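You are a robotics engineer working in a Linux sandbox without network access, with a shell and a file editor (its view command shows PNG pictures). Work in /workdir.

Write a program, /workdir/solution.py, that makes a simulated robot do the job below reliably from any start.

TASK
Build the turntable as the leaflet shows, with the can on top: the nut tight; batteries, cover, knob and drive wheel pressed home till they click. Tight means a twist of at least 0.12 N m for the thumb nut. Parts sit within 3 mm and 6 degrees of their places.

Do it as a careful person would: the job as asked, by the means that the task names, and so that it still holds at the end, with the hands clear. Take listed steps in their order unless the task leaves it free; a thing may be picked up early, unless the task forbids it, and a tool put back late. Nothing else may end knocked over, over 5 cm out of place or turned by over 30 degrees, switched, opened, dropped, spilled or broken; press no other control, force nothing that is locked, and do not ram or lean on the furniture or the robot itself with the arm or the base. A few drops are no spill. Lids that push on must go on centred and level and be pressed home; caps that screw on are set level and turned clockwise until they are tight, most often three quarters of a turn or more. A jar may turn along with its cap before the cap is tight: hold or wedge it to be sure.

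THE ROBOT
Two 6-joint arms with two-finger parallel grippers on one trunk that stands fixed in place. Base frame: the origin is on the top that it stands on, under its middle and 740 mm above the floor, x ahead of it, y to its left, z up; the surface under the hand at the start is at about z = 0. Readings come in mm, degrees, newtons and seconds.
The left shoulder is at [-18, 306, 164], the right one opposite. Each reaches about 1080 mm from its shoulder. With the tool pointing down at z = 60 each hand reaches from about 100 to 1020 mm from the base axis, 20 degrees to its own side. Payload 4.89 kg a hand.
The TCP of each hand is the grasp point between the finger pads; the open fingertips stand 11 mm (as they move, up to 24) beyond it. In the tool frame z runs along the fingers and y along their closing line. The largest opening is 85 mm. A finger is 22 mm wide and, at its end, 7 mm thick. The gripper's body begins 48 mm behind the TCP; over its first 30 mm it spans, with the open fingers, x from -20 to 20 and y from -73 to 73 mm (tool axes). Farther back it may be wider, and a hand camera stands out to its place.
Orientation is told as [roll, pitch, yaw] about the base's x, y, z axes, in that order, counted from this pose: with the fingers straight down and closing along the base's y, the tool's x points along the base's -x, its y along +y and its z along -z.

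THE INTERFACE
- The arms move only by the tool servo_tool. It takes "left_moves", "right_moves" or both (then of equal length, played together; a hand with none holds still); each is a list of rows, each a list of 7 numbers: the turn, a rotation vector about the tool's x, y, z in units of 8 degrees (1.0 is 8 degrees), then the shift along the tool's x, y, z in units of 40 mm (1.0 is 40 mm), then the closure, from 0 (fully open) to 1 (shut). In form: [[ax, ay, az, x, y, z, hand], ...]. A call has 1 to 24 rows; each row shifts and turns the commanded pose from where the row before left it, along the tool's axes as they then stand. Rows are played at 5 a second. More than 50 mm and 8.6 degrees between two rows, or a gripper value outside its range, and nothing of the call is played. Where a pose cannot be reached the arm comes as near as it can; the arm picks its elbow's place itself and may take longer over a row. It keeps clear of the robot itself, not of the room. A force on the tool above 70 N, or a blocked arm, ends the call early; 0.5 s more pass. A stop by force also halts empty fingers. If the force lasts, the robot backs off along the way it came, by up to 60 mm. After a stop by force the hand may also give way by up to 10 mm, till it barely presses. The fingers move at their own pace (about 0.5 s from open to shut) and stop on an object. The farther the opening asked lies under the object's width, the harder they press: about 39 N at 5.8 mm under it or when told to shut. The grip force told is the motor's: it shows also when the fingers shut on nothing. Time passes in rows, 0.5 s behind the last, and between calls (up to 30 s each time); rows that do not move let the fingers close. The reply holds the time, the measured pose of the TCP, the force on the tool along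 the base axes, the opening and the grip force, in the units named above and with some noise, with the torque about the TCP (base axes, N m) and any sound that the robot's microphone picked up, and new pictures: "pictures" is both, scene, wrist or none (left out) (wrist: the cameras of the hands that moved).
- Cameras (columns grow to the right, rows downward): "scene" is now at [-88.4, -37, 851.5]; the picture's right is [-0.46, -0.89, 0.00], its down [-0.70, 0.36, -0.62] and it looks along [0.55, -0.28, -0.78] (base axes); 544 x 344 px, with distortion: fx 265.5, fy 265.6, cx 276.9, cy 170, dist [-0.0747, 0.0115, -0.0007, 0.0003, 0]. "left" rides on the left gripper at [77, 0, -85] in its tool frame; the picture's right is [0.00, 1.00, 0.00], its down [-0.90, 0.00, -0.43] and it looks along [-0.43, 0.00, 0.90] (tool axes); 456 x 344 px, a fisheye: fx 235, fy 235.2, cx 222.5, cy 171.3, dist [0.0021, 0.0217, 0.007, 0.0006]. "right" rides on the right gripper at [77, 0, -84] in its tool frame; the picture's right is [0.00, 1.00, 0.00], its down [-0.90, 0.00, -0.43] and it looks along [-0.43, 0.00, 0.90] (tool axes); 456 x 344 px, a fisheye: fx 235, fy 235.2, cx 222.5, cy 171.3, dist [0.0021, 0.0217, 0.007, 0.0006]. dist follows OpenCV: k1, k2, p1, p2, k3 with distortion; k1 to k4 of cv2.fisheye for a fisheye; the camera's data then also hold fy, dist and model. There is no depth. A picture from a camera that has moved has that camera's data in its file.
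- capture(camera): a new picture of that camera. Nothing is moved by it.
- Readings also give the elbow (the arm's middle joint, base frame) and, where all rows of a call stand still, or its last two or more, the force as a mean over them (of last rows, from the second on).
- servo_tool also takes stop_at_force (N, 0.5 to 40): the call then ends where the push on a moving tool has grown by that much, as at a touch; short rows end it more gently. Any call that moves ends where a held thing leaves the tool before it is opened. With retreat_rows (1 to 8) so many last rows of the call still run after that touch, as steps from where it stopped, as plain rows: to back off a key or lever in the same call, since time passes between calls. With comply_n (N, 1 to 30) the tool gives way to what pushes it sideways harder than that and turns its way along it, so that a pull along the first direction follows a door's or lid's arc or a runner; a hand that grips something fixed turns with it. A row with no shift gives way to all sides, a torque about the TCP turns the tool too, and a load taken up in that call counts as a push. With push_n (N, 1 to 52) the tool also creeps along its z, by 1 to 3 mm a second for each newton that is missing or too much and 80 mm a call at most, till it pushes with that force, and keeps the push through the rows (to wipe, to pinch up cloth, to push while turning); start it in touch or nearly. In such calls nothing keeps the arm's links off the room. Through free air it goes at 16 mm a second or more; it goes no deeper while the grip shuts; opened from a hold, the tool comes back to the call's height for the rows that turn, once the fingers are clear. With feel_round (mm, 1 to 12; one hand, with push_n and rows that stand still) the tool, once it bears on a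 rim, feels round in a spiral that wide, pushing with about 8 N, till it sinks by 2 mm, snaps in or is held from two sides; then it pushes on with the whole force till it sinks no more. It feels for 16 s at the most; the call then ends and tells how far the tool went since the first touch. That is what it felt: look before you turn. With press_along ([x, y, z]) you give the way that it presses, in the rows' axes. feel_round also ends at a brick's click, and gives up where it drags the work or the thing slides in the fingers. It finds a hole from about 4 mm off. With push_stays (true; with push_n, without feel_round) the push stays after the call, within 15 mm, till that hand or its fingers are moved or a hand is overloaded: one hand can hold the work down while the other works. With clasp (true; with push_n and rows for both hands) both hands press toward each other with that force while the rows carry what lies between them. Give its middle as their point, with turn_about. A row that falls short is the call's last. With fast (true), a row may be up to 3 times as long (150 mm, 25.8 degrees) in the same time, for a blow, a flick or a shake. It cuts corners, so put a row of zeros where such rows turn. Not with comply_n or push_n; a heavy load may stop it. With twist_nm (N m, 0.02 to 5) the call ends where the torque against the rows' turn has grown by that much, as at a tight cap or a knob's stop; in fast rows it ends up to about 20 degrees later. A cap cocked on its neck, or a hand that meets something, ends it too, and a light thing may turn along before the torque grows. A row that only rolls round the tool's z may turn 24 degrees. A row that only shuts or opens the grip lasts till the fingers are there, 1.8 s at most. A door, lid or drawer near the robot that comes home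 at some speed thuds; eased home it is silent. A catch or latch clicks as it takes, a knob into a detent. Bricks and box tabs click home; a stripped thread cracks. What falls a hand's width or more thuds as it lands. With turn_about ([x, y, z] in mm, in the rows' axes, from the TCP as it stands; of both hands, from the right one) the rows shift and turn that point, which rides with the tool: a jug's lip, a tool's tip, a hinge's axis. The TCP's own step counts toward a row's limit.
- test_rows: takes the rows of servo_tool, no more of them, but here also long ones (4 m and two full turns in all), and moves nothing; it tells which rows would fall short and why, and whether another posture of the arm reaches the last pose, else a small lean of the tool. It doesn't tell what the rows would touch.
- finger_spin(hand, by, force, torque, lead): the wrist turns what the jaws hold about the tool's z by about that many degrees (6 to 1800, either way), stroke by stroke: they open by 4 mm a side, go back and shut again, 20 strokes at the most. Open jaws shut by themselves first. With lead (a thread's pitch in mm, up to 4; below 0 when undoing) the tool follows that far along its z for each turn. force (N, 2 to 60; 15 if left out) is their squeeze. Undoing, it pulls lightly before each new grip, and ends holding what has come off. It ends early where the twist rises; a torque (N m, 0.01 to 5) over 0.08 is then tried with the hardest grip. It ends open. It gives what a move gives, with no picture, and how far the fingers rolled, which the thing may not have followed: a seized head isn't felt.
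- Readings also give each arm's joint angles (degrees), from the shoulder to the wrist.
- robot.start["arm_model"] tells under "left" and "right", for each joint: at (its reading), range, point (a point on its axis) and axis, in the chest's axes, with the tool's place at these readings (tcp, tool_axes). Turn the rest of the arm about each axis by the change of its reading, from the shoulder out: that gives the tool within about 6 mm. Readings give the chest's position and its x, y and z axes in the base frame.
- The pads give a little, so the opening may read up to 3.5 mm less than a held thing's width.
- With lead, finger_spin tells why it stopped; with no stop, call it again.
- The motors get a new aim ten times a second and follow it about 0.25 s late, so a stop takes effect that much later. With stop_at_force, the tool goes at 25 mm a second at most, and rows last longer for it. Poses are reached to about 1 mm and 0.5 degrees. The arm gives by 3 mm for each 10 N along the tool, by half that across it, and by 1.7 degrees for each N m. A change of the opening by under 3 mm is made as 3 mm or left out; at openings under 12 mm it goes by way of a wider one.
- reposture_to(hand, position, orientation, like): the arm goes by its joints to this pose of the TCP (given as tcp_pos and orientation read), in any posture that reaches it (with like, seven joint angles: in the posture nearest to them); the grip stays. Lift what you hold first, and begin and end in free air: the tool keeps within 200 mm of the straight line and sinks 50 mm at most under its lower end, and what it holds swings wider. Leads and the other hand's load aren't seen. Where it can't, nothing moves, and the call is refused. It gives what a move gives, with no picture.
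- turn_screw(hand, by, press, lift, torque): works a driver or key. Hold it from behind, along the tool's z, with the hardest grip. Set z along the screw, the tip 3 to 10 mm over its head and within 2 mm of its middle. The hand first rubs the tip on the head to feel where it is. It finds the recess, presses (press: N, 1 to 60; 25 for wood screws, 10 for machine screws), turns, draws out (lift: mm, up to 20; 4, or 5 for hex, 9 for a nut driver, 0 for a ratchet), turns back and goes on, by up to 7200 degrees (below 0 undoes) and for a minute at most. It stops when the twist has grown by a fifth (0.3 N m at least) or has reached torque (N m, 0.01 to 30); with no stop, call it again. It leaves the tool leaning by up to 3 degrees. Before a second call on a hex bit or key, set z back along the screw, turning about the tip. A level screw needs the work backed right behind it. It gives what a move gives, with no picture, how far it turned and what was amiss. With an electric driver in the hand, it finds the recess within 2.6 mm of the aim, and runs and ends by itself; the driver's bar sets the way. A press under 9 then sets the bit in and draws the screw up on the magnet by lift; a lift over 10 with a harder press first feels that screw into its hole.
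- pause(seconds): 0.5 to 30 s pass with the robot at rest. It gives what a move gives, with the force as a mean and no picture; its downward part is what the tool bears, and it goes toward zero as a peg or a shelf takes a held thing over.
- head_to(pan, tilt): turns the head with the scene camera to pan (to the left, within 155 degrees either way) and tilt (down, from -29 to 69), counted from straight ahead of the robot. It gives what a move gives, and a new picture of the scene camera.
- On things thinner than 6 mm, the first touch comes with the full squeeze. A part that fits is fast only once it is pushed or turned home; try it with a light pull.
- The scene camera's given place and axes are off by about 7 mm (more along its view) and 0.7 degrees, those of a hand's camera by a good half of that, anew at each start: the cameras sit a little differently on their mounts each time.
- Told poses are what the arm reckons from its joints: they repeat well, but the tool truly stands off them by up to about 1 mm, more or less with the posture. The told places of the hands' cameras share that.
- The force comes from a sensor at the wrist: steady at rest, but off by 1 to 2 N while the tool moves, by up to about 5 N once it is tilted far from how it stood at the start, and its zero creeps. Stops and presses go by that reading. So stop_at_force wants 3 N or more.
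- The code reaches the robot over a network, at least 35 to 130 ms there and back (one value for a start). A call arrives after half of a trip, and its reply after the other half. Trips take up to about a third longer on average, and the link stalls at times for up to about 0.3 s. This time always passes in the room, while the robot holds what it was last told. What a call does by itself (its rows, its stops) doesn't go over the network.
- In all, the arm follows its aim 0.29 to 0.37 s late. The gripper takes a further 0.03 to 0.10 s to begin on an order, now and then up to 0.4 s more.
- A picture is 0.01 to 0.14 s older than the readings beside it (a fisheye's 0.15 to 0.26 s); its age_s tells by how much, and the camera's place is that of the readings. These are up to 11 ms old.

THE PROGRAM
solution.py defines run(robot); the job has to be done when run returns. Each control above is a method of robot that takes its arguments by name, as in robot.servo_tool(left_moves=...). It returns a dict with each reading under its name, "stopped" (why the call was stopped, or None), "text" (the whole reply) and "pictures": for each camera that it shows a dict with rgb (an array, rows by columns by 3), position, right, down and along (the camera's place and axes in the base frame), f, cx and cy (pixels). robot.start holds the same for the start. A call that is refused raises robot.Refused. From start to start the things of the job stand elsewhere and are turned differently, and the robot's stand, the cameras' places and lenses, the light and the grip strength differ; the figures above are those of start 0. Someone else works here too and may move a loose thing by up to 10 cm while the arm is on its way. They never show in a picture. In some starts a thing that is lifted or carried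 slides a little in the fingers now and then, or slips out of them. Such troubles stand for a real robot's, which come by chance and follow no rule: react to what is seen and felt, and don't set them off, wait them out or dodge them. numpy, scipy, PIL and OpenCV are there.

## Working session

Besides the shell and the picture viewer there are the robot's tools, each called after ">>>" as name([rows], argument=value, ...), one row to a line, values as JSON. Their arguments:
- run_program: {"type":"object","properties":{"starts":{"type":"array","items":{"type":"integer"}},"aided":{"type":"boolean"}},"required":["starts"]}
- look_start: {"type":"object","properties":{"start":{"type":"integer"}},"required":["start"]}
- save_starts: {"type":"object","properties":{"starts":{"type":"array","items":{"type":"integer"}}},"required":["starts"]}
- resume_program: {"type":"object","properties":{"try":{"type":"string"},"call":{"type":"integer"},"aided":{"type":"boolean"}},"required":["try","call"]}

Start 0 reads:
time: 0.0
left_tcp_pos: [473.8, -24.5, 259.8]
left_orientation: [0.0, 0.0, 0.0]
left_ft_force: [0.0, 0.0, 0.0]
left_torque: [0.0, 0.0, 0.0]
left_opening: 85.1
left_gripper_force: 0.1
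left_joint angles: [34.3, 14.6, 0.0, 86.1, 100.7, 90.0, 34.3]
left_elbow: [145.2, 353.9, 574.9]
right_tcp_pos: [351.1, -887.3, 276.1]
right_orientation: [0.0, 0.0, 0.0]
right_ft_force: [0.0, 0.0, 0.0]
right_torque: [0.0, 0.0, 0.0]
right_opening: 85.1
right_gripper_force: 0.0
right_joint angles: [-72.2, 6.5, 0.0, 93.6, 100.1, 90.0, -72.2]
right_elbow: [80.8, -462.9, 586.2]
chest position: [-0.0, 0.1, 164.0]
chest axes: [[1.0, 0.0002, 0.0], [-0.0002, 1.0, 0.0], [0.0, 0.0, 1.0]]
head pan, tilt: [-27.3, 51.7]
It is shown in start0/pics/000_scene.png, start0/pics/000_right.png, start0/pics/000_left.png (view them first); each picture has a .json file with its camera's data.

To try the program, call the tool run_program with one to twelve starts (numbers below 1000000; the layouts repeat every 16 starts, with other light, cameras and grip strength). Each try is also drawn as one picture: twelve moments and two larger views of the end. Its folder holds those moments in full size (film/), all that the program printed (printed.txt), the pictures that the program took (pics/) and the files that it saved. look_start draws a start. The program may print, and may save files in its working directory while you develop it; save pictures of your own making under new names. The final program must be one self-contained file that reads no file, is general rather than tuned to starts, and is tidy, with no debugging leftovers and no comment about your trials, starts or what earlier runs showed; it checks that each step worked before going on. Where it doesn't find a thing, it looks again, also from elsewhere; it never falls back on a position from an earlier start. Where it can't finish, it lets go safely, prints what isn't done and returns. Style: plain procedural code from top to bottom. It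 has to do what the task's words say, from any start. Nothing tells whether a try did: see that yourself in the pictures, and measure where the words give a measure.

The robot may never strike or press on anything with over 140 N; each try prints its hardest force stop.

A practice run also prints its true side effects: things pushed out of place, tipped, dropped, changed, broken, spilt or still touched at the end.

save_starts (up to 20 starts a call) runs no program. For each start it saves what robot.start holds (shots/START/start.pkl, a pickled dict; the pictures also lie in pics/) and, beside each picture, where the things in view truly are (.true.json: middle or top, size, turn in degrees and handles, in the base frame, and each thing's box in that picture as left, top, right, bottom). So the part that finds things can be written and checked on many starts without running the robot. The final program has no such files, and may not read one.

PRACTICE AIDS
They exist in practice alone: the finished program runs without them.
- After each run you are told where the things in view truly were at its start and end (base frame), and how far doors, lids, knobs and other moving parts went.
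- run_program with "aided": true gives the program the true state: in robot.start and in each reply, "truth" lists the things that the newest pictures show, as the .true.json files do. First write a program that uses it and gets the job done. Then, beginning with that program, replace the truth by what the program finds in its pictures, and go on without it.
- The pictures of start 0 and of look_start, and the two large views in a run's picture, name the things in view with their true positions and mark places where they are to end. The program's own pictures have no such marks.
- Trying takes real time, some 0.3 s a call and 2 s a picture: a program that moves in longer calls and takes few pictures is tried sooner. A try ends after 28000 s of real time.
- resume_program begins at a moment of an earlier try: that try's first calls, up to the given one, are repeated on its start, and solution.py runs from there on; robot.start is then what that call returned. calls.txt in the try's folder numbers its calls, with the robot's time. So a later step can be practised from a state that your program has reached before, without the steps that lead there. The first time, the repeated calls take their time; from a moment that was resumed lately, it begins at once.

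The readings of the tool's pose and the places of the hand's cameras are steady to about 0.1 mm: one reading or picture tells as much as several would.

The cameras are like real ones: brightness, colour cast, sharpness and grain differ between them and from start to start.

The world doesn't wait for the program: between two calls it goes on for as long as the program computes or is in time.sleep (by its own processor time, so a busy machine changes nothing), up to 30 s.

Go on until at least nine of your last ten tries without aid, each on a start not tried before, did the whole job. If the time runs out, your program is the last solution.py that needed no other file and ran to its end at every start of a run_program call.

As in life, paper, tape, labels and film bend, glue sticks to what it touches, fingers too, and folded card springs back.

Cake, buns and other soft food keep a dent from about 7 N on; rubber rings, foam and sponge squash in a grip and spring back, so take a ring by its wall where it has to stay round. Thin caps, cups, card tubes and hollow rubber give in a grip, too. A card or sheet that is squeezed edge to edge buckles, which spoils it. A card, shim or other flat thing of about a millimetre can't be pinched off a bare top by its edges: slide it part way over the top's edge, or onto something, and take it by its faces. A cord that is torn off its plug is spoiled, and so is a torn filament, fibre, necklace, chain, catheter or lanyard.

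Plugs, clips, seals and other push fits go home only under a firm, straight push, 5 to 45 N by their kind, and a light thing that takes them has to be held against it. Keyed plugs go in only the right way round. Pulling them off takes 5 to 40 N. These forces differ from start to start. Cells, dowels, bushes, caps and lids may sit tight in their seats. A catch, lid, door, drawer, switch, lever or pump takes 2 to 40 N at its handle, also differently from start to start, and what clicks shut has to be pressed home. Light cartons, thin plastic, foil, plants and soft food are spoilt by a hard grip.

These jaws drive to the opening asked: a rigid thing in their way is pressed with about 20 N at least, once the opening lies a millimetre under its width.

```bash
cd /workdir; ls -laR . | head -50; cat start0/pics/*.json
```

```text
.:
total 16
drwxr-xr-x  4 agent agent 4096 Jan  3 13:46 .
drwxr-xr-x 22 root  root  4096 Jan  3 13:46 ..
drwxr-xr-x  2 agent agent 4096 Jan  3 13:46 pics
drwxr-xr-x  3 agent agent 4096 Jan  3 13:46 start0

./pics:
total 8
drwxr-xr-x 2 agent agent 4096 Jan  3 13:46 .
drwxr-xr-x 4 agent agent 4096 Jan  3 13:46 ..

./start0:
total 12
drwxr-xr-x 3 agent agent 4096 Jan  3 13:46 .
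drwxr-xr-x 4 agent agent 4096 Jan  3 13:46 ..
drwxr-xr-x 2 agent agent 4096 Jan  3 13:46 pics

./start0/pics:
total 780
drwxr-xr-x 2 agent agent   4096 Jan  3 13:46 .
drwxr-xr-x 3 agent agent   4096 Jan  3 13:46 ..
-rw-r--r-- 1 agent agent    268 Jan  1  1970 000_left.json
-rw-r--r-- 1 agent agent 229117 Jan  1  1970 000_left.png
-rw-r--r-- 1 agent agent    265 Jan  1  1970 000_right.json
-rw-r--r-- 1 agent agent 231872 Jan  1  1970 000_right.png
-rw-r--r-- 1 agent agent    274 Jan  1  1970 000_scene.json
-rw-r--r-- 1 agent agent 312006 Jan  1  1970 000_scene.png
{"position": [397.5, -23.9, 344.8], "right": [0.0012, 1.0, -0.0007], "down": [0.9032, -0.0008, 0.4291], "along": [0.4291, -0.0012, -0.9032], "f": 235.0, "cx": 222.5, "cy": 171.3, "fy": 235.2, "dist": [0.0021, 0.0217, 0.007, 0.0006], "model": "fisheye", "age_s": 0.189}{"position": [274.0, -887.8, 360.7], "right": [0.0021, 1.0, -0.0016], "down": [0.9029, -0.0012, 0.43], "along": [0.43, -0.0024, -0.9029], "f": 235.0, "cx": 222.5, "cy": 171.3, "fy": 235.2, "dist": [0.0021, 0.0217, 0.007, 0.0006], "model": "fisheye", "age_s": 0.204}{"position": [-88.4, -37.0, 851.5], "right": [-0.4586, -0.8886, 0.0], "down": [-0.697, 0.3597, -0.6203], "along": [0.5513, -0.2845, -0.7843], "f": 265.5, "cx": 276.9, "cy": 170.0, "fy": 265.6, "dist": [-0.0747, 0.0115, -0.0007, 0.0003, 0], "model": "radial", "age_s": 0.034}
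```

View /workdir/start0/pics/000_scene.png

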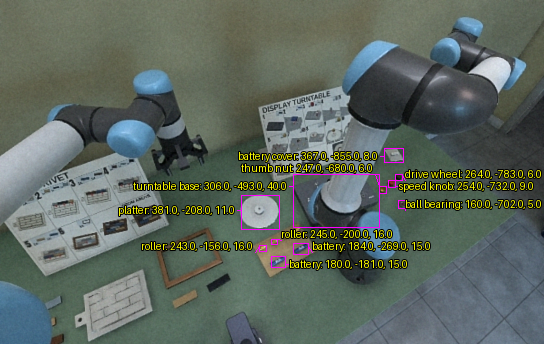

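View /workdir/start0/pics/000_left.png

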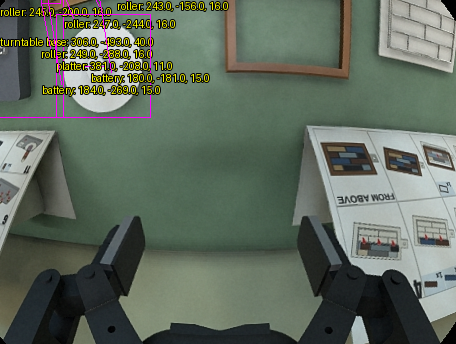

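View /workdir/start0/pics/000_right.png

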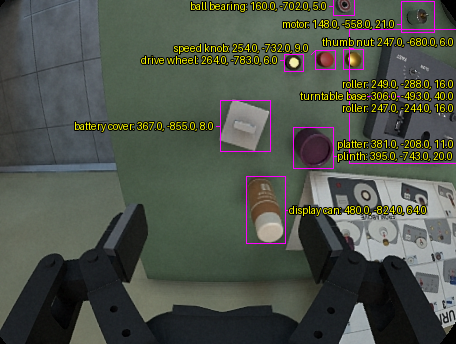

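>>> save_starts(starts=[0,1,2,3,4,5,6,7,8,9,10,11,12,13,14,15])

```text
shots/0: start.pkl, pics/000_scene.true.json, pics/000_right.true.json, pics/000_left.true.json
shots/1: start.pkl, pics/000_scene.true.json, pics/000_right.true.json, pics/000_left.true.json
shots/2: start.pkl, pics/000_scene.true.json, pics/000_right.true.json, pics/000_left.true.json
shots/3: start.pkl, pics/000_scene.true.json, pics/000_right.true.json, pics/000_left.true.json
shots/4: start.pkl, pics/000_scene.true.json, pics/000_right.true.json, pics/000_left.true.json
shots/5: start.pkl, pics/000_scene.true.json, pics/000_right.true.json, pics/000_left.true.json
shots/6: start.pkl, pics/000_scene.true.json, pics/000_right.true.json, pics/000_left.true.json
shots/7: start.pkl, pics/000_scene.true.json, pics/000_right.true.json, pics/000_left.true.json
shots/8: start.pkl, pics/000_scene.true.json, pics/000_right.true.json, pics/000_left.true.json
shots/9: start.pkl, pics/000_scene.true.json, pics/000_right.true.json, pics/000_left.true.json
shots/10: start.pkl, pics/000_scene.true.json, pics/000_right.true.json, pics/000_left.true.json
shots/11: start.pkl, pics/000_scene.true.json, pics/000_right.true.json, pics/000_left.true.json
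shots/12: start.pkl, pics/000_scene.true.json, pics/000_right.true.json, pics/000_left.true.json
shots/13: start.pkl, pics/000_scene.true.json, pics/000_right.true.json, pics/000_left.true.json
shots/14: start.pkl, pics/000_scene.true.json, pics/000_right.true.json, pics/000_left.true.json
shots/15: start.pkl, pics/000_scene.true.json, pics/000_right.true.json, pics/000_left.true.json
```

>>> look_start(start=1)

```text
time: 0.0
left_tcp_pos: [468.5, -81.3, 352.3]
left_orientation: [0.0, 0.0, 0.0]
left_ft_force: [0.0, 0.0, 0.0]
left_torque: [0.0, 0.0, 0.0]
left_opening: 85.3
left_gripper_force: 0.0
left_joint angles: [38.9, 19.5, 0.0, 66.2, 85.6, 90.0, 38.9]
left_elbow: [166.1, 326.0, 565.1]
right_tcp_pos: [350.0, -897.7, 253.4]
right_orientation: [0.0, 0.0, 0.0]
right_ft_force: [0.0, 0.0, 0.0]
right_torque: [0.0, 0.0, 0.0]
right_opening: 85.3
right_gripper_force: 0.0
right_joint angles: [-72.6, 8.2, 0.0, 94.9, 103.1, 90.0, -72.6]
right_elbow: [85.0, -476.0, 585.1]
chest position: [0.0, -0.1, 164.0]
chest axes: [[1.0, 0.0, 0.0], [0.0, 1.0, 0.0], [0.0, 0.0, 1.0]]
head pan, tilt: [-34.8, 56.8]
pictures: runs/002_start1/pics/000_scene.png, runs/002_start1/pics/000_right.png, runs/002_start1/pics/000_left.png
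```

```bash
cd /workdir; ls -R shots/0 runs; cat shots/0/pics/000_scene.true.json; echo; cat shots/0/pics/000_right.true.json; echo; python3 -c "
import pickle
s=pickle.load(open('shots/0/start.pkl','rb'))
for k,v in s.items():
    if k=='pictures':
        for c,p in v.items(): print(c,{a:(b.shape if hasattr(b,'shape') else b) for a,b in p.items()})
    else: print(k,':',v)
"; nproc; free -g; python3 -c "import cv2, scipy, numpy; print(cv2.__version__, scipy.__version__, numpy.__version__)"; pip list 2>/dev/null
```

```text
runs:
002_start1

runs/002_start1:
pics

runs/002_start1/pics:
000_left.json
000_left.png
000_right.json
000_right.png
000_scene.json
000_scene.png

shots/0:
pics
start.pkl

shots/0/pics:
000_left.json
000_left.png
000_left.true.json
000_right.json
000_right.png
000_right.true.json
000_scene.json
000_scene.png
000_scene.true.json
{"time_s": 0.0, "things": [{"name": "turntable base", "centre": [306.0, -493.0, 40.0], "size": [280.0, 176.0, 80.0], "yaw": -97.0, "tilt": 0, "foot_top_z": [0.0, 80.0], "box": [293, 174, 379, 227]}, {"name": "motor", "centre": [148.0, -558.0, 21.0], "size": [25.0, 25.0, 41.0], "yaw": 168.0, "tilt": 0, "foot_top_z": [0.0, 41.0]}, {"name": "roller", "centre": [243.0, -156.0, 16.0], "size": [23.0, 16.0, 16.0], "yaw": -88.0, "tilt": 3, "foot_top_z": [8.0, 24.0], "box": [259, 245, 266, 251]}, {"name": "roller", "centre": [245.0, -200.0, 16.0], "size": [23.0, 16.0, 16.0], "yaw": -88.0, "tilt": 3, "foot_top_z": [8.0, 24.0], "box": [271, 239, 277, 244]}, {"name": "roller", "centre": [247.0, -244.0, 16.0], "size": [23.0, 16.0, 16.0], "yaw": -88.0, "tilt": 3, "foot_top_z": [8.0, 24.0]}, {"name": "roller", "centre": [249.0, -288.0, 16.0], "size": [23.0, 16.0, 16.0], "yaw": -88.0, "tilt": 3, "foot_top_z": [8.0, 24.0]}, {"name": "ball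 bearing", "centre": [160.0, -702.0, 5.0], "size": [24.0, 24.0, 10.0], "yaw": -169.0, "tilt": 0, "foot_top_z": [0.0, 10.0], "box": [398, 200, 405, 208]}, {"name": "platter", "centre": [381.0, -208.0, 11.0], "size": [140.0, 140.0, 22.0], "yaw": 172.0, "tilt": 0, "foot_top_z": [0.0, 22.0], "box": [241, 195, 279, 229]}, {"name": "plinth", "centre": [395.0, -743.0, 20.0], "size": [56.0, 56.0, 40.0], "yaw": -176.0, "tilt": 0, "foot_top_z": [0.0, 40.0]}, {"name": "display can", "centre": [480.0, -824.0, 64.0], "size": [45.0, 45.0, 128.0], "yaw": -102.0, "tilt": 0, "foot_top_z": [0.0, 128.0]}, {"name": "battery", "centre": [180.0, -181.0, 15.0], "size": [49.0, 14.0, 14.0], "yaw": -88.0, "tilt": 3, "foot_top_z": [8.0, 23.0], "box": [271, 256, 285, 267]}, {"name": "battery", "centre": [184.0, -269.0, 15.0], "size": [49.0, 14.0, 14.0], "yaw": -88.0, "tilt": 3, "foot_top_z": [8.0, 23.0], "box": [293, 243, 308, 254]}, {"name": "battery cover", "centre": [367.0, -855.0, 8.0], "size": [61.0, 69.0, 16.0], "yaw": -107.0, "tilt": 0, "foot_top_z": [0.0, 17.0], "box": [384, 148, 403, 162]}, {"name": "speed knob", "centre": [254.0, -732.0, 9.0], "size": [24.0, 24.0, 17.0], "yaw": -180.0, "tilt": 0, "foot_top_z": [0.0, 17.0], "box": [388, 180, 395, 187]}, {"name": "drive wheel", "centre": [264.0, -783.0, 6.0], "size": [24.0, 24.0, 11.0], "yaw": -153.0, "tilt": 0, "foot_top_z": [0.0, 11.0], "box": [395, 174, 402, 180]}, {"name": "thumb nut", "centre": [247.0, -680.0, 6.0], "size": [25.0, 25.0, 12.0], "yaw": 164.0, "tilt": 0, "foot_top_z": [0.0, 13.0], "box": [379, 186, 386, 193]}]}
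{"time_s": 0.0, "things": [{"name": "turntable base", "centre": [306.0, -493.0, 40.0], "size": [280.0, 176.0, 80.0], "yaw": -97.0, "tilt": 0, "foot_top_z": [0.0, 80.0], "box": [349, 29, 491, 163]}, {"name": "motor", "centre": [148.0, -558.0, 21.0], "size": [25.0, 25.0, 41.0], "yaw": 168.0, "tilt": 0, "foot_top_z": [0.0, 41.0], "box": [401, 1, 434, 32]}, {"name": "roller", "centre": [243.0, -156.0, 16.0], "size": [23.0, 16.0, 16.0], "yaw": -88.0, "tilt": 3, "foot_top_z": [8.0, 24.0]}, {"name": "roller", "centre": [245.0, -200.0, 16.0], "size": [23.0, 16.0, 16.0], "yaw": -88.0, "tilt": 3, "foot_top_z": [8.0, 24.0]}, {"name": "roller", "centre": [247.0, -244.0, 16.0], "size": [23.0, 16.0, 16.0], "yaw": -88.0, "tilt": 3, "foot_top_z": [8.0, 24.0], "box": [494, 92, 499, 101]}, {"name": "roller", "centre": [249.0, -288.0, 16.0], "size": [23.0, 16.0, 16.0], "yaw": -88.0, "tilt": 3, "foot_top_z": [8.0, 24.0], "box": [485, 90, 495, 100]}, {"name": "ball bearing", "centre": [160.0, -702.0, 5.0], "size": [24.0, 24.0, 10.0], "yaw": -169.0, "tilt": 0, "foot_top_z": [0.0, 10.0], "box": [333, -5, 354, 15]}, {"name": "platter", "centre": [381.0, -208.0, 11.0], "size": [140.0, 140.0, 22.0], "yaw": 172.0, "tilt": 0, "foot_top_z": [0.0, 22.0], "box": [466, 117, 503, 175]}, {"name": "plinth", "centre": [395.0, -743.0, 20.0], "size": [56.0, 56.0, 40.0], "yaw": -176.0, "tilt": 0, "foot_top_z": [0.0, 40.0], "box": [293, 127, 333, 168]}, {"name": "display can", "centre": [480.0, -824.0, 64.0], "size": [45.0, 45.0, 128.0], "yaw": -102.0, "tilt": 0, "foot_top_z": [0.0, 128.0], "box": [246, 176, 285, 243]}, {"name": "battery", "centre": [180.0, -181.0, 15.0], "size": [49.0, 14.0, 14.0], "yaw": -88.0, "tilt": 3, "foot_top_z": [8.0, 23.0]}, {"name": "battery", "centre": [184.0, -269.0, 15.0], "size":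 [49.0, 14.0, 14.0], "yaw": -88.0, "tilt": 3, "foot_top_z": [8.0, 23.0]}, {"name": "battery cover", "centre": [367.0, -855.0, 8.0], "size": [61.0, 69.0, 16.0], "yaw": -107.0, "tilt": 0, "foot_top_z": [0.0, 17.0], "box": [220, 100, 270, 151]}, {"name": "speed knob", "centre": [254.0, -732.0, 9.0], "size": [24.0, 24.0, 17.0], "yaw": -180.0, "tilt": 0, "foot_top_z": [0.0, 17.0], "box": [315, 50, 335, 69]}, {"name": "drive wheel", "centre": [264.0, -783.0, 6.0], "size": [24.0, 24.0, 11.0], "yaw": -153.0, "tilt": 0, "foot_top_z": [0.0, 11.0], "box": [284, 54, 303, 71]}, {"name": "thumb nut", "centre": [247.0, -680.0, 6.0], "size": [25.0, 25.0, 12.0], "yaw": 164.0, "tilt": 0, "foot_top_z": [0.0, 13.0], "box": [343, 49, 363, 69]}]}
stopped : None
text : time: 0.0
left_tcp_pos: [473.8, -24.5, 259.8]
left_orientation: [0.0, 0.0, 0.0]
left_ft_force: [0.0, 0.0, 0.0]
left_torque: [0.0, 0.0, 0.0]
left_opening: 85.1
left_gripper_force: 0.1
left_joint angles: [34.3, 14.6, 0.0, 86.1, 100.7, 90.0, 34.3]
left_elbow: [145.2, 353.9, 574.9]
right_tcp_pos: [351.1, -887.3, 276.1]
right_orientation: [0.0, 0.0, 0.0]
right_ft_force: [0.0, 0.0, 0.0]
right_torque: [0.0, 0.0, 0.0]
right_opening: 85.1
right_gripper_force: 0.0
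right_joint angles: [-72.2, 6.5, 0.0, 93.6, 100.1, 90.0, -72.2]
right_elbow: [80.8, -462.9, 586.2]
chest position: [-0.0, 0.1, 164.0]
chest axes: [[1.0, 0.0002, 0.0], [-0.0002, 1.0, 0.0], [0.0, 0.0, 1.0]]
head pan, tilt: [-27.3, 51.7]
time : 0.0
left_tcp_pos : [473.8, -24.5, 259.8]
left_orientation : [0.0, 0.0, 0.0]
left_ft_force : [0.0, 0.0, 0.0]
left_torque : [0.0, 0.0, 0.0]
left_opening : 85.1
left_gripper_force : 0.1
left_joint angles : [34.3, 14.6, 0.0, 86.1, 100.7, 90.0, 34.3]
left_elbow : [145.2, 353.9, 574.9]
right_tcp_pos : [351.1, -887.3, 276.1]
right_orientation : [0.0, 0.0, 0.0]
right_ft_force : [0.0, 0.0, 0.0]
right_torque : [0.0, 0.0, 0.0]
right_opening : 85.1
right_gripper_force : 0.0
right_joint angles : [-72.2, 6.5, 0.0, 93.6, 100.1, 90.0, -72.2]
right_elbow : [80.8, -462.9, 586.2]
chest position : [-0.0, 0.1, 164.0]
chest axes : [[1.0, 0.0002, 0.0], [-0.0002, 1.0, 0.0], [0.0, 0.0, 1.0]]
head pan, tilt : [-27.3, 51.7]
scene {'position': (3,), 'right': (3,), 'down': (3,), 'along': (3,), 'f': 265.5, 'cx': 276.9, 'cy': 170.0, 'fy': 265.6, 'dist': (5,), 'model': 'radial', 'age_s': 0.034, 'rgb': (344, 544, 3)}
right {'position': (3,), 'right': (3,), 'down': (3,), 'along': (3,), 'f': 235.0, 'cx': 222.5, 'cy': 171.3, 'fy': 235.2, 'dist': (4,), 'model': 'fisheye', 'age_s': 0.204, 'rgb': (344, 456, 3)}
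left {'position': (3,), 'right': (3,), 'down': (3,), 'along': (3,), 'f': 235.0, 'cx': 222.5, 'cy': 171.3, 'fy': 235.2, 'dist': (4,), 'model': 'fisheye', 'age_s': 0.189, 'rgb': (344, 456, 3)}
arm_model : {'left': {'at': [34.32, 14.64, 0.0, 86.12, 100.74, 90.0, 34.32], 'range': [[-170.0, 170.0], [-95.0, 112.0], [0.0, 0.0], [2.0, 164.0], [-66.0, 273.0], [-170.0, 170.0], [-175.0, 175.0]], 'point': [[60.0, 420.0, 0.0], [-17.8, 306.0, 0.0], [-17.8, 306.0, 0.0], [144.8, 353.7, 411.2], [462.9, 136.5, 338.1], [391.3, 31.7, 338.1], [473.8, -24.7, 238.0]], 'axis': [[0.0, 0.0, -1.0], [0.5638, 0.8259, 0.0], [0.0, 0.0, 0.0], [0.5638, 0.8259, 0.0], [-0.5638, -0.8259, 0.0], [0.8259, -0.5638, -0.0004], [0.0003, -0.0001, 1.0]], 'slides': [False, False, False, False, False, False, False], 'tcp': [473.8, -24.7, 96.0], 'tool_axes': [[-1.0, 0.0, 0.0003], [0.0, 1.0, 0.0001], [-0.0003, 0.0001, -1.0]]}, 'right': {'at': [-72.18, 6.46, 0.0, 93.6, 100.09, 89.98, -72.16], 'range': [[-170.0, 170.0], [-95.0, 112.0], [0.0, 0.0], [2.0, 164.0], [-66.0, 273.0], [-170.0, 170.0], [-175.0, 175.0]], 'point': [[60.0, -420.0, 0.0], [191.4, -377.8, 0.0], [191.4, -377.8, 0.0], [81.3, -463.4, 422.3], [199.4, -830.8, 353.9], [320.3, -791.9, 353.9], [351.0, -887.2, 254.0]], 'axis': [[0.0, 0.0, 1.0], [0.952, 0.306, 0.0], [0.0, 0.0, 0.0], [0.952, 0.306, 0.0], [-0.952, -0.306, 0.0], [-0.306, 0.952, -0.0006], [0.0005, -0.0005, -1.0]], 'slides': [False, False, False, False, False, False, False], 'tcp': [351.0, -887.3, 111.9], 'tool_axes': [[-1.0, 0.0004, -0.0005], [0.0004, 1.0, -0.0005], [0.0005, -0.0005, -1.0]]}}
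2
               total        used        free      shared  buff/cache   available
Mem:               3           0           3           0           0           3
Swap:              0           0           0
4.12.0 1.16.1 2.3.5
```

View /workdir/runs/002_start1/pics/000_scene.png

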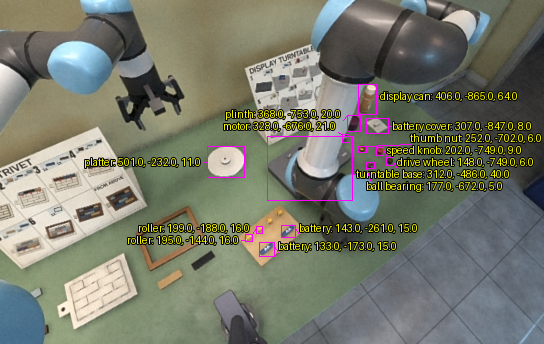

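```bash
cd /workdir; mkdir -p v; cat > mont.py <<'E'
import pickle, numpy as np, cv2, json
for cam in ['scene','right','left']:
    ims=[]
    for s in range(16):
        d=pickle.load(open(f'shots/{s}/start.pkl','rb'))
        im=d['pictures'][cam]['rgb'][:,:,::-1].copy()
        cv2.putText(im,str(s),(5,20),0,0.7,(0,255,255),2)
        ims.append(im)
    h=max(i.shape[0] for i in ims); w=max(i.shape[1] for i in ims)
    ims=[cv2.copyMakeBorder(i,0,h-i.shape[0],0,w-i.shape[1],0) for i in ims]
    cv2.imwrite(f'v/m_{cam}.png',np.vstack([np.hstack(ims[r*4:r*4+4]) for r in range(4)]))
for s in range(16):
    d=pickle.load(open(f'shots/{s}/start.pkl','rb'))
    T={}
    for cam in ['scene','right','left']:
        for t in json.load(open(f'shots/{s}/pics/000_{cam}.true.json'))['things']:
            T[(t['name'],tuple(t['centre']))]=t
    print(s,'L',d['left_tcp_pos'],'R',d['right_tcp_pos'],d['head pan, tilt'],[d['pictures'][c]['rgb'].shape[:2] for c in ['scene','right']],d['pictures']['right']['f'],d['pictures']['scene']['position'])
    print('   ','; '.join(f"{k[0][-7:]} {int(k[1][0])},{int(k[1][1])},{int(k[1][2])} y{int(t['yaw'])}" for k,t in T.items()))
E
python3 mont.py
```

```text
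0 L [473.8, -24.5, 259.8] R [351.1, -887.3, 276.1] [-27.3, 51.7] [(344, 544), (344, 456)] 235.0 [-88.4 -37.  851.5]
    le base 306,-493,40 y-97; motor 148,-558,21 y168; roller 243,-156,16 y-88; roller 245,-200,16 y-88; roller 247,-244,16 y-88; roller 249,-288,16 y-88; bearing 160,-702,5 y-169; platter 381,-208,11 y172; plinth 395,-743,20 y-176; lay can 480,-824,64 y-102; battery 180,-181,15 y-88; battery 184,-269,15 y-88; y cover 367,-855,8 y-107; ed knob 254,-732,9 y-180; e wheel 264,-783,6 y-153; umb nut 247,-680,6 y164
1 L [468.5, -81.3, 352.3] R [350.0, -897.7, 253.4] [-34.8, 56.8] [(344, 544), (344, 456)] 235.0 [-98.7 -42.6 844.6]
    le base 312,-486,40 y-85; motor 328,-676,21 y-168; roller 195,-144,16 y-84; roller 199,-188,16 y-84; roller 204,-232,16 y-84; roller 209,-276,16 y-84; bearing 177,-672,5 y-173; platter 501,-232,11 y153; plinth 368,-753,20 y178; lay can 406,-865,64 y-88; battery 133,-173,15 y-84; battery 143,-261,15 y-84; y cover 307,-847,8 y-92; ed knob 202,-749,9 y161; e wheel 148,-749,6 y163; umb nut 252,-702,6 y-146
2 L [471.7, -53.1, 290.2] R [208.2, -913.2, 269.7] [-33.6, 56.9] [(344, 544), (344, 456)] 235.0 [-97.9 -41.3 844.4]
    le base 332,-526,40 y-86; motor 188,-589,21 y175; roller 307,-204,16 y-97; roller 302,-248,16 y-97; roller 296,-291,16 y-97; roller 291,-335,16 y-97; bearing 326,-700,5 y-166; platter 464,-202,11 y-156; plinth 421,-716,20 y178; lay can 434,-794,64 y-92; battery 241,-218,15 y-97; battery 230,-306,15 y-97; y cover 320,-859,8 y-120; ed knob 339,-746,9 y-172; e wheel 230,-782,6 y-156; umb nut 198,-655,6 y152
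3 L [474.3, -22.1, 271.4] R [207.1, -921.7, 280.4] [-28.8, 47.0] [(344, 544), (344, 456)] 235.0 [-85.4 -41.1 858.2]
    le base 340,-469,40 y-75; motor 201,-580,21 y-179; roller 322,-131,16 y-91; roller 321,-175,16 y-91; roller 320,-219,16 y-91; roller 319,-263,16 y-91; bearing 199,-701,5 y-172; platter 578,-232,11 y-174; plinth 478,-702,20 y178; lay can 465,-785,64 y-68; battery 257,-151,15 y-91; battery 256,-239,15 y-91; y cover 372,-822,8 y-76; ed knob 288,-762,9 y-157; e wheel 214,-746,6 y-170; umb nut 408,-691,6 y-147
4 L [464.8, -93.8, 259.9] R [363.5, -500.9, 306.5] [-54.6, 56.4] [(344, 544), (344, 456)] 235.0 [-116.5  -61.2  845. ]
    le base 326,-529,40 y-105; motor 77,-654,21 y-178; roller 214,-149,16 y-59; roller 236,-187,16 y-59; roller 259,-225,16 y-59; roller 282,-262,16 y-59; bearing 122,-847,5 y175; platter 456,-249,11 y169; plinth 359,-745,20 y137; lay can 388,-838,64 y-76; battery 170,-201,15 y-59; battery 216,-277,15 y-59; y cover 269,-887,8 y-78; ed knob 113,-729,9 y-180; e wheel 289,-730,6 y-176; umb nut 192,-736,6 y-175
5 L [560.8, -19.2, 305.6] R [350.7, -891.3, 288.9] [-24.0, 52.8] [(344, 544), (344, 456)] 235.0 [-87.6 -32.2 849.9]
    le base 298,-490,40 y-101; motor 145,-630,21 y-149; roller 308,-160,16 y-112; roller 291,-201,16 y-112; roller 275,-242,16 y-112; roller 258,-283,16 y-112; bearing 315,-689,5 y-151; platter 463,-211,11 y-148; plinth 389,-720,20 y154; lay can 519,-812,64 y-101; battery 240,-157,15 y-112; battery 207,-238,15 y-112; y cover 319,-848,8 y-113; ed knob 292,-757,9 y176; e wheel 200,-756,6 y163; umb nut 215,-694,6 y154
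6 L [383.7, -59.9, 310.1] R [313.9, -785.6, 251.0] [-55.0, 51.7] [(344, 544), (344, 456)] 235.0 [-113.9  -66.   851.5]
    le base 283,-513,40 y-80; motor 63,-604,21 y-170; roller 262,-126,16 y-88; roller 264,-170,16 y-88; roller 265,-214,16 y-88; roller 266,-258,16 y-88; bearing 83,-708,5 y-156; platter 382,-212,11 y177; plinth 322,-765,20 y160; lay can 354,-879,64 y-80; battery 199,-150,15 y-88; battery 201,-238,15 y-88; y cover 244,-870,8 y-92; ed knob 124,-627,9 y-163; e wheel 257,-701,6 y-179; umb nut 199,-703,6 y-173
7 L [469.3, -67.7, 247.6] R [349.6, -901.7, 328.4] [-56.8, 59.1] [(344, 544), (344, 456)] 235.0 [-120.6  -60.2  841.6]
    le base 309,-487,40 y-105; motor 252,-698,21 y-172; roller 218,-136,16 y-77; roller 229,-179,16 y-77; roller 239,-222,16 y-77; roller 249,-265,16 y-77; bearing 166,-791,5 y168; platter 377,-193,11 y178; plinth 372,-737,20 y-164; lay can 459,-790,64 y-129; battery 161,-172,15 y-77; battery 181,-258,15 y-77; y cover 323,-869,8 y-108; ed knob 340,-676,9 y-179; e wheel 181,-735,6 y-155; umb nut 201,-688,6 y169
8 L [474.6, -2.6, 282.6] R [350.6, -891.9, 352.3] [-38.8, 50.6] [(344, 544), (344, 456)] 235.0 [-96.3 -51.2 853.1]
    le base 364,-474,40 y-99; motor 179,-626,21 y-179; roller 281,-135,16 y-105; roller 269,-178,16 y-105; roller 257,-220,16 y-105; roller 246,-262,16 y-105; bearing 129,-668,5 y167; platter 466,-184,11 y160; plinth 419,-683,20 y162; lay can 524,-785,64 y-123; battery 213,-139,15 y-105; battery 190,-224,15 y-105; y cover 399,-840,8 y-68; ed knob 336,-759,9 y-170; e wheel 215,-764,6 y-155; umb nut 301,-680,6 y158
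9 L [470.4, -65.0, 261.1] R [351.4, -887.2, 267.6] [-31.9, 56.7] [(344, 544), (344, 456)] 235.0 [-96.5 -39.6 844.7]
    le base 329,-482,40 y-106; motor 150,-647,21 y-160; roller 261,-146,16 y-99; roller 255,-190,16 y-99; roller 248,-233,16 y-99; roller 241,-277,16 y-99; bearing 209,-736,5 y150; platter 381,-153,11 y-175; plinth 407,-697,20 y171; lay can 457,-769,64 y-83; battery 195,-158,15 y-99; battery 181,-245,15 y-99; y cover 323,-859,8 y-88; ed knob 260,-753,9 y179; e wheel 332,-790,6 y161; umb nut 241,-682,6 y-176
10 L [386.3, -43.6, 333.8] R [350.5, -896.1, 326.6] [-41.4, 53.4] [(344, 544), (344, 456)] 235.0 [-101.1  -52.   849.1]
    le base 292,-494,40 y-79; motor 144,-649,21 y153; roller 222,-166,16 y-110; roller 207,-208,16 y-110; roller 192,-249,16 y-110; roller 177,-290,16 y-110; bearing 192,-688,5 y160; platter 535,-282,11 y-178; plinth 399,-723,20 y-146; lay can 441,-839,64 y-119; battery 155,-165,15 y-110; battery 124,-248,15 y-110; y cover 343,-841,8 y-88; ed knob 244,-748,9 y-180; e wheel 239,-677,6 y179; umb nut 304,-696,6 y174
11 L [559.1, -45.2, 328.9] R [350.2, -897.7, 316.3] [-50.3, 57.9] [(344, 544), (344, 456)] 235.0 [-113.2  -56.4  843.1]
    le base 325,-467,40 y-93; motor 177,-645,21 y171; roller 274,-111,16 y-81; roller 282,-155,16 y-81; roller 289,-198,16 y-81; roller 296,-241,16 y-81; bearing 165,-693,5 y157; platter 459,-174,11 y146; plinth 400,-689,20 y-146; lay can 460,-772,64 y-111; battery 215,-143,15 y-81; battery 229,-230,15 y-81; y cover 341,-806,8 y-97; ed knob 243,-688,9 y-158; e wheel 269,-785,6 y157; umb nut 325,-649,6 y-157
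12 L [472.4, -46.1, 257.2] R [350.0, -898.0, 324.3] [-47.8, 54.2] [(344, 544), (344, 456)] 235.0 [-107.7  -57.6  848. ]
    le base 327,-493,40 y-98; motor 178,-679,21 y152; roller 255,-138,16 y-99; roller 248,-181,16 y-99; roller 242,-225,16 y-99; roller 235,-268,16 y-99; bearing 110,-780,5 y-156; platter 416,-236,11 y-173; plinth 390,-741,20 y154; lay can 392,-850,64 y-104; battery 188,-149,15 y-99; battery 175,-236,15 y-99; y cover 268,-877,8 y-91; ed knob 278,-680,9 y-161; e wheel 114,-723,6 y152; umb nut 330,-676,6 y-178
13 L [474.6, -2.9, 273.4] R [350.9, -890.8, 261.2] [-52.1, 50.4] [(344, 544), (344, 456)] 235.0 [-109.7  -64.6  853.2]
    le base 356,-498,40 y-97; motor 164,-655,21 y180; roller 267,-171,16 y-111; roller 251,-212,16 y-111; roller 236,-253,16 y-111; roller 220,-294,16 y-111; bearing 162,-747,5 y-141; platter 386,-251,11 y180; plinth 424,-716,20 y-169; lay can 440,-822,64 y-92; battery 199,-169,15 y-111; battery 168,-251,15 y-111; y cover 318,-854,8 y-76; ed knob 285,-771,9 y165; e wheel 231,-693,6 y-164; umb nut 295,-686,6 y167
14 L [468.7, -76.5, 257.3] R [207.7, -915.6, 311.8] [-45.9, 56.3] [(344, 544), (344, 456)] 235.0 [-107.6  -54.1  845.3]
    le base 437,-453,40 y-98; motor 159,-528,21 y166; roller 187,-180,16 y-54; roller 213,-216,16 y-54; roller 239,-251,16 y-54; roller 265,-287,16 y-54; bearing 350,-643,5 y-171; platter 474,-164,11 y158; plinth 414,-685,20 y171; lay can 534,-752,64 y-114; battery 149,-236,15 y-54; battery 200,-307,15 y-54; y cover 449,-821,8 y-72; ed knob 256,-704,9 y165; e wheel 303,-700,6 y-175; umb nut 273,-617,6 y-142
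15 L [474.8, -18.6, 284.7] R [156.3, -798.0, 285.9] [-52.7, 51.3] [(344, 544), (344, 456)] 235.0 [-111.   -64.3  851.9]
    le base 319,-536,40 y-110; motor 94,-705,21 y-167; roller 233,-175,16 y-92; roller 231,-219,16 y-92; roller 230,-263,16 y-92; roller 228,-307,16 y-92; bearing 35,-754,5 y146; platter 433,-286,11 y-177; plinth 366,-751,20 y169; lay can 378,-874,64 y-87; battery 168,-194,15 y-92; battery 165,-282,15 y-92; y cover 251,-897,8 y-119; ed knob 92,-649,9 y174; e wheel 41,-658,6 y-171; umb nut 176,-729,6 y141
```

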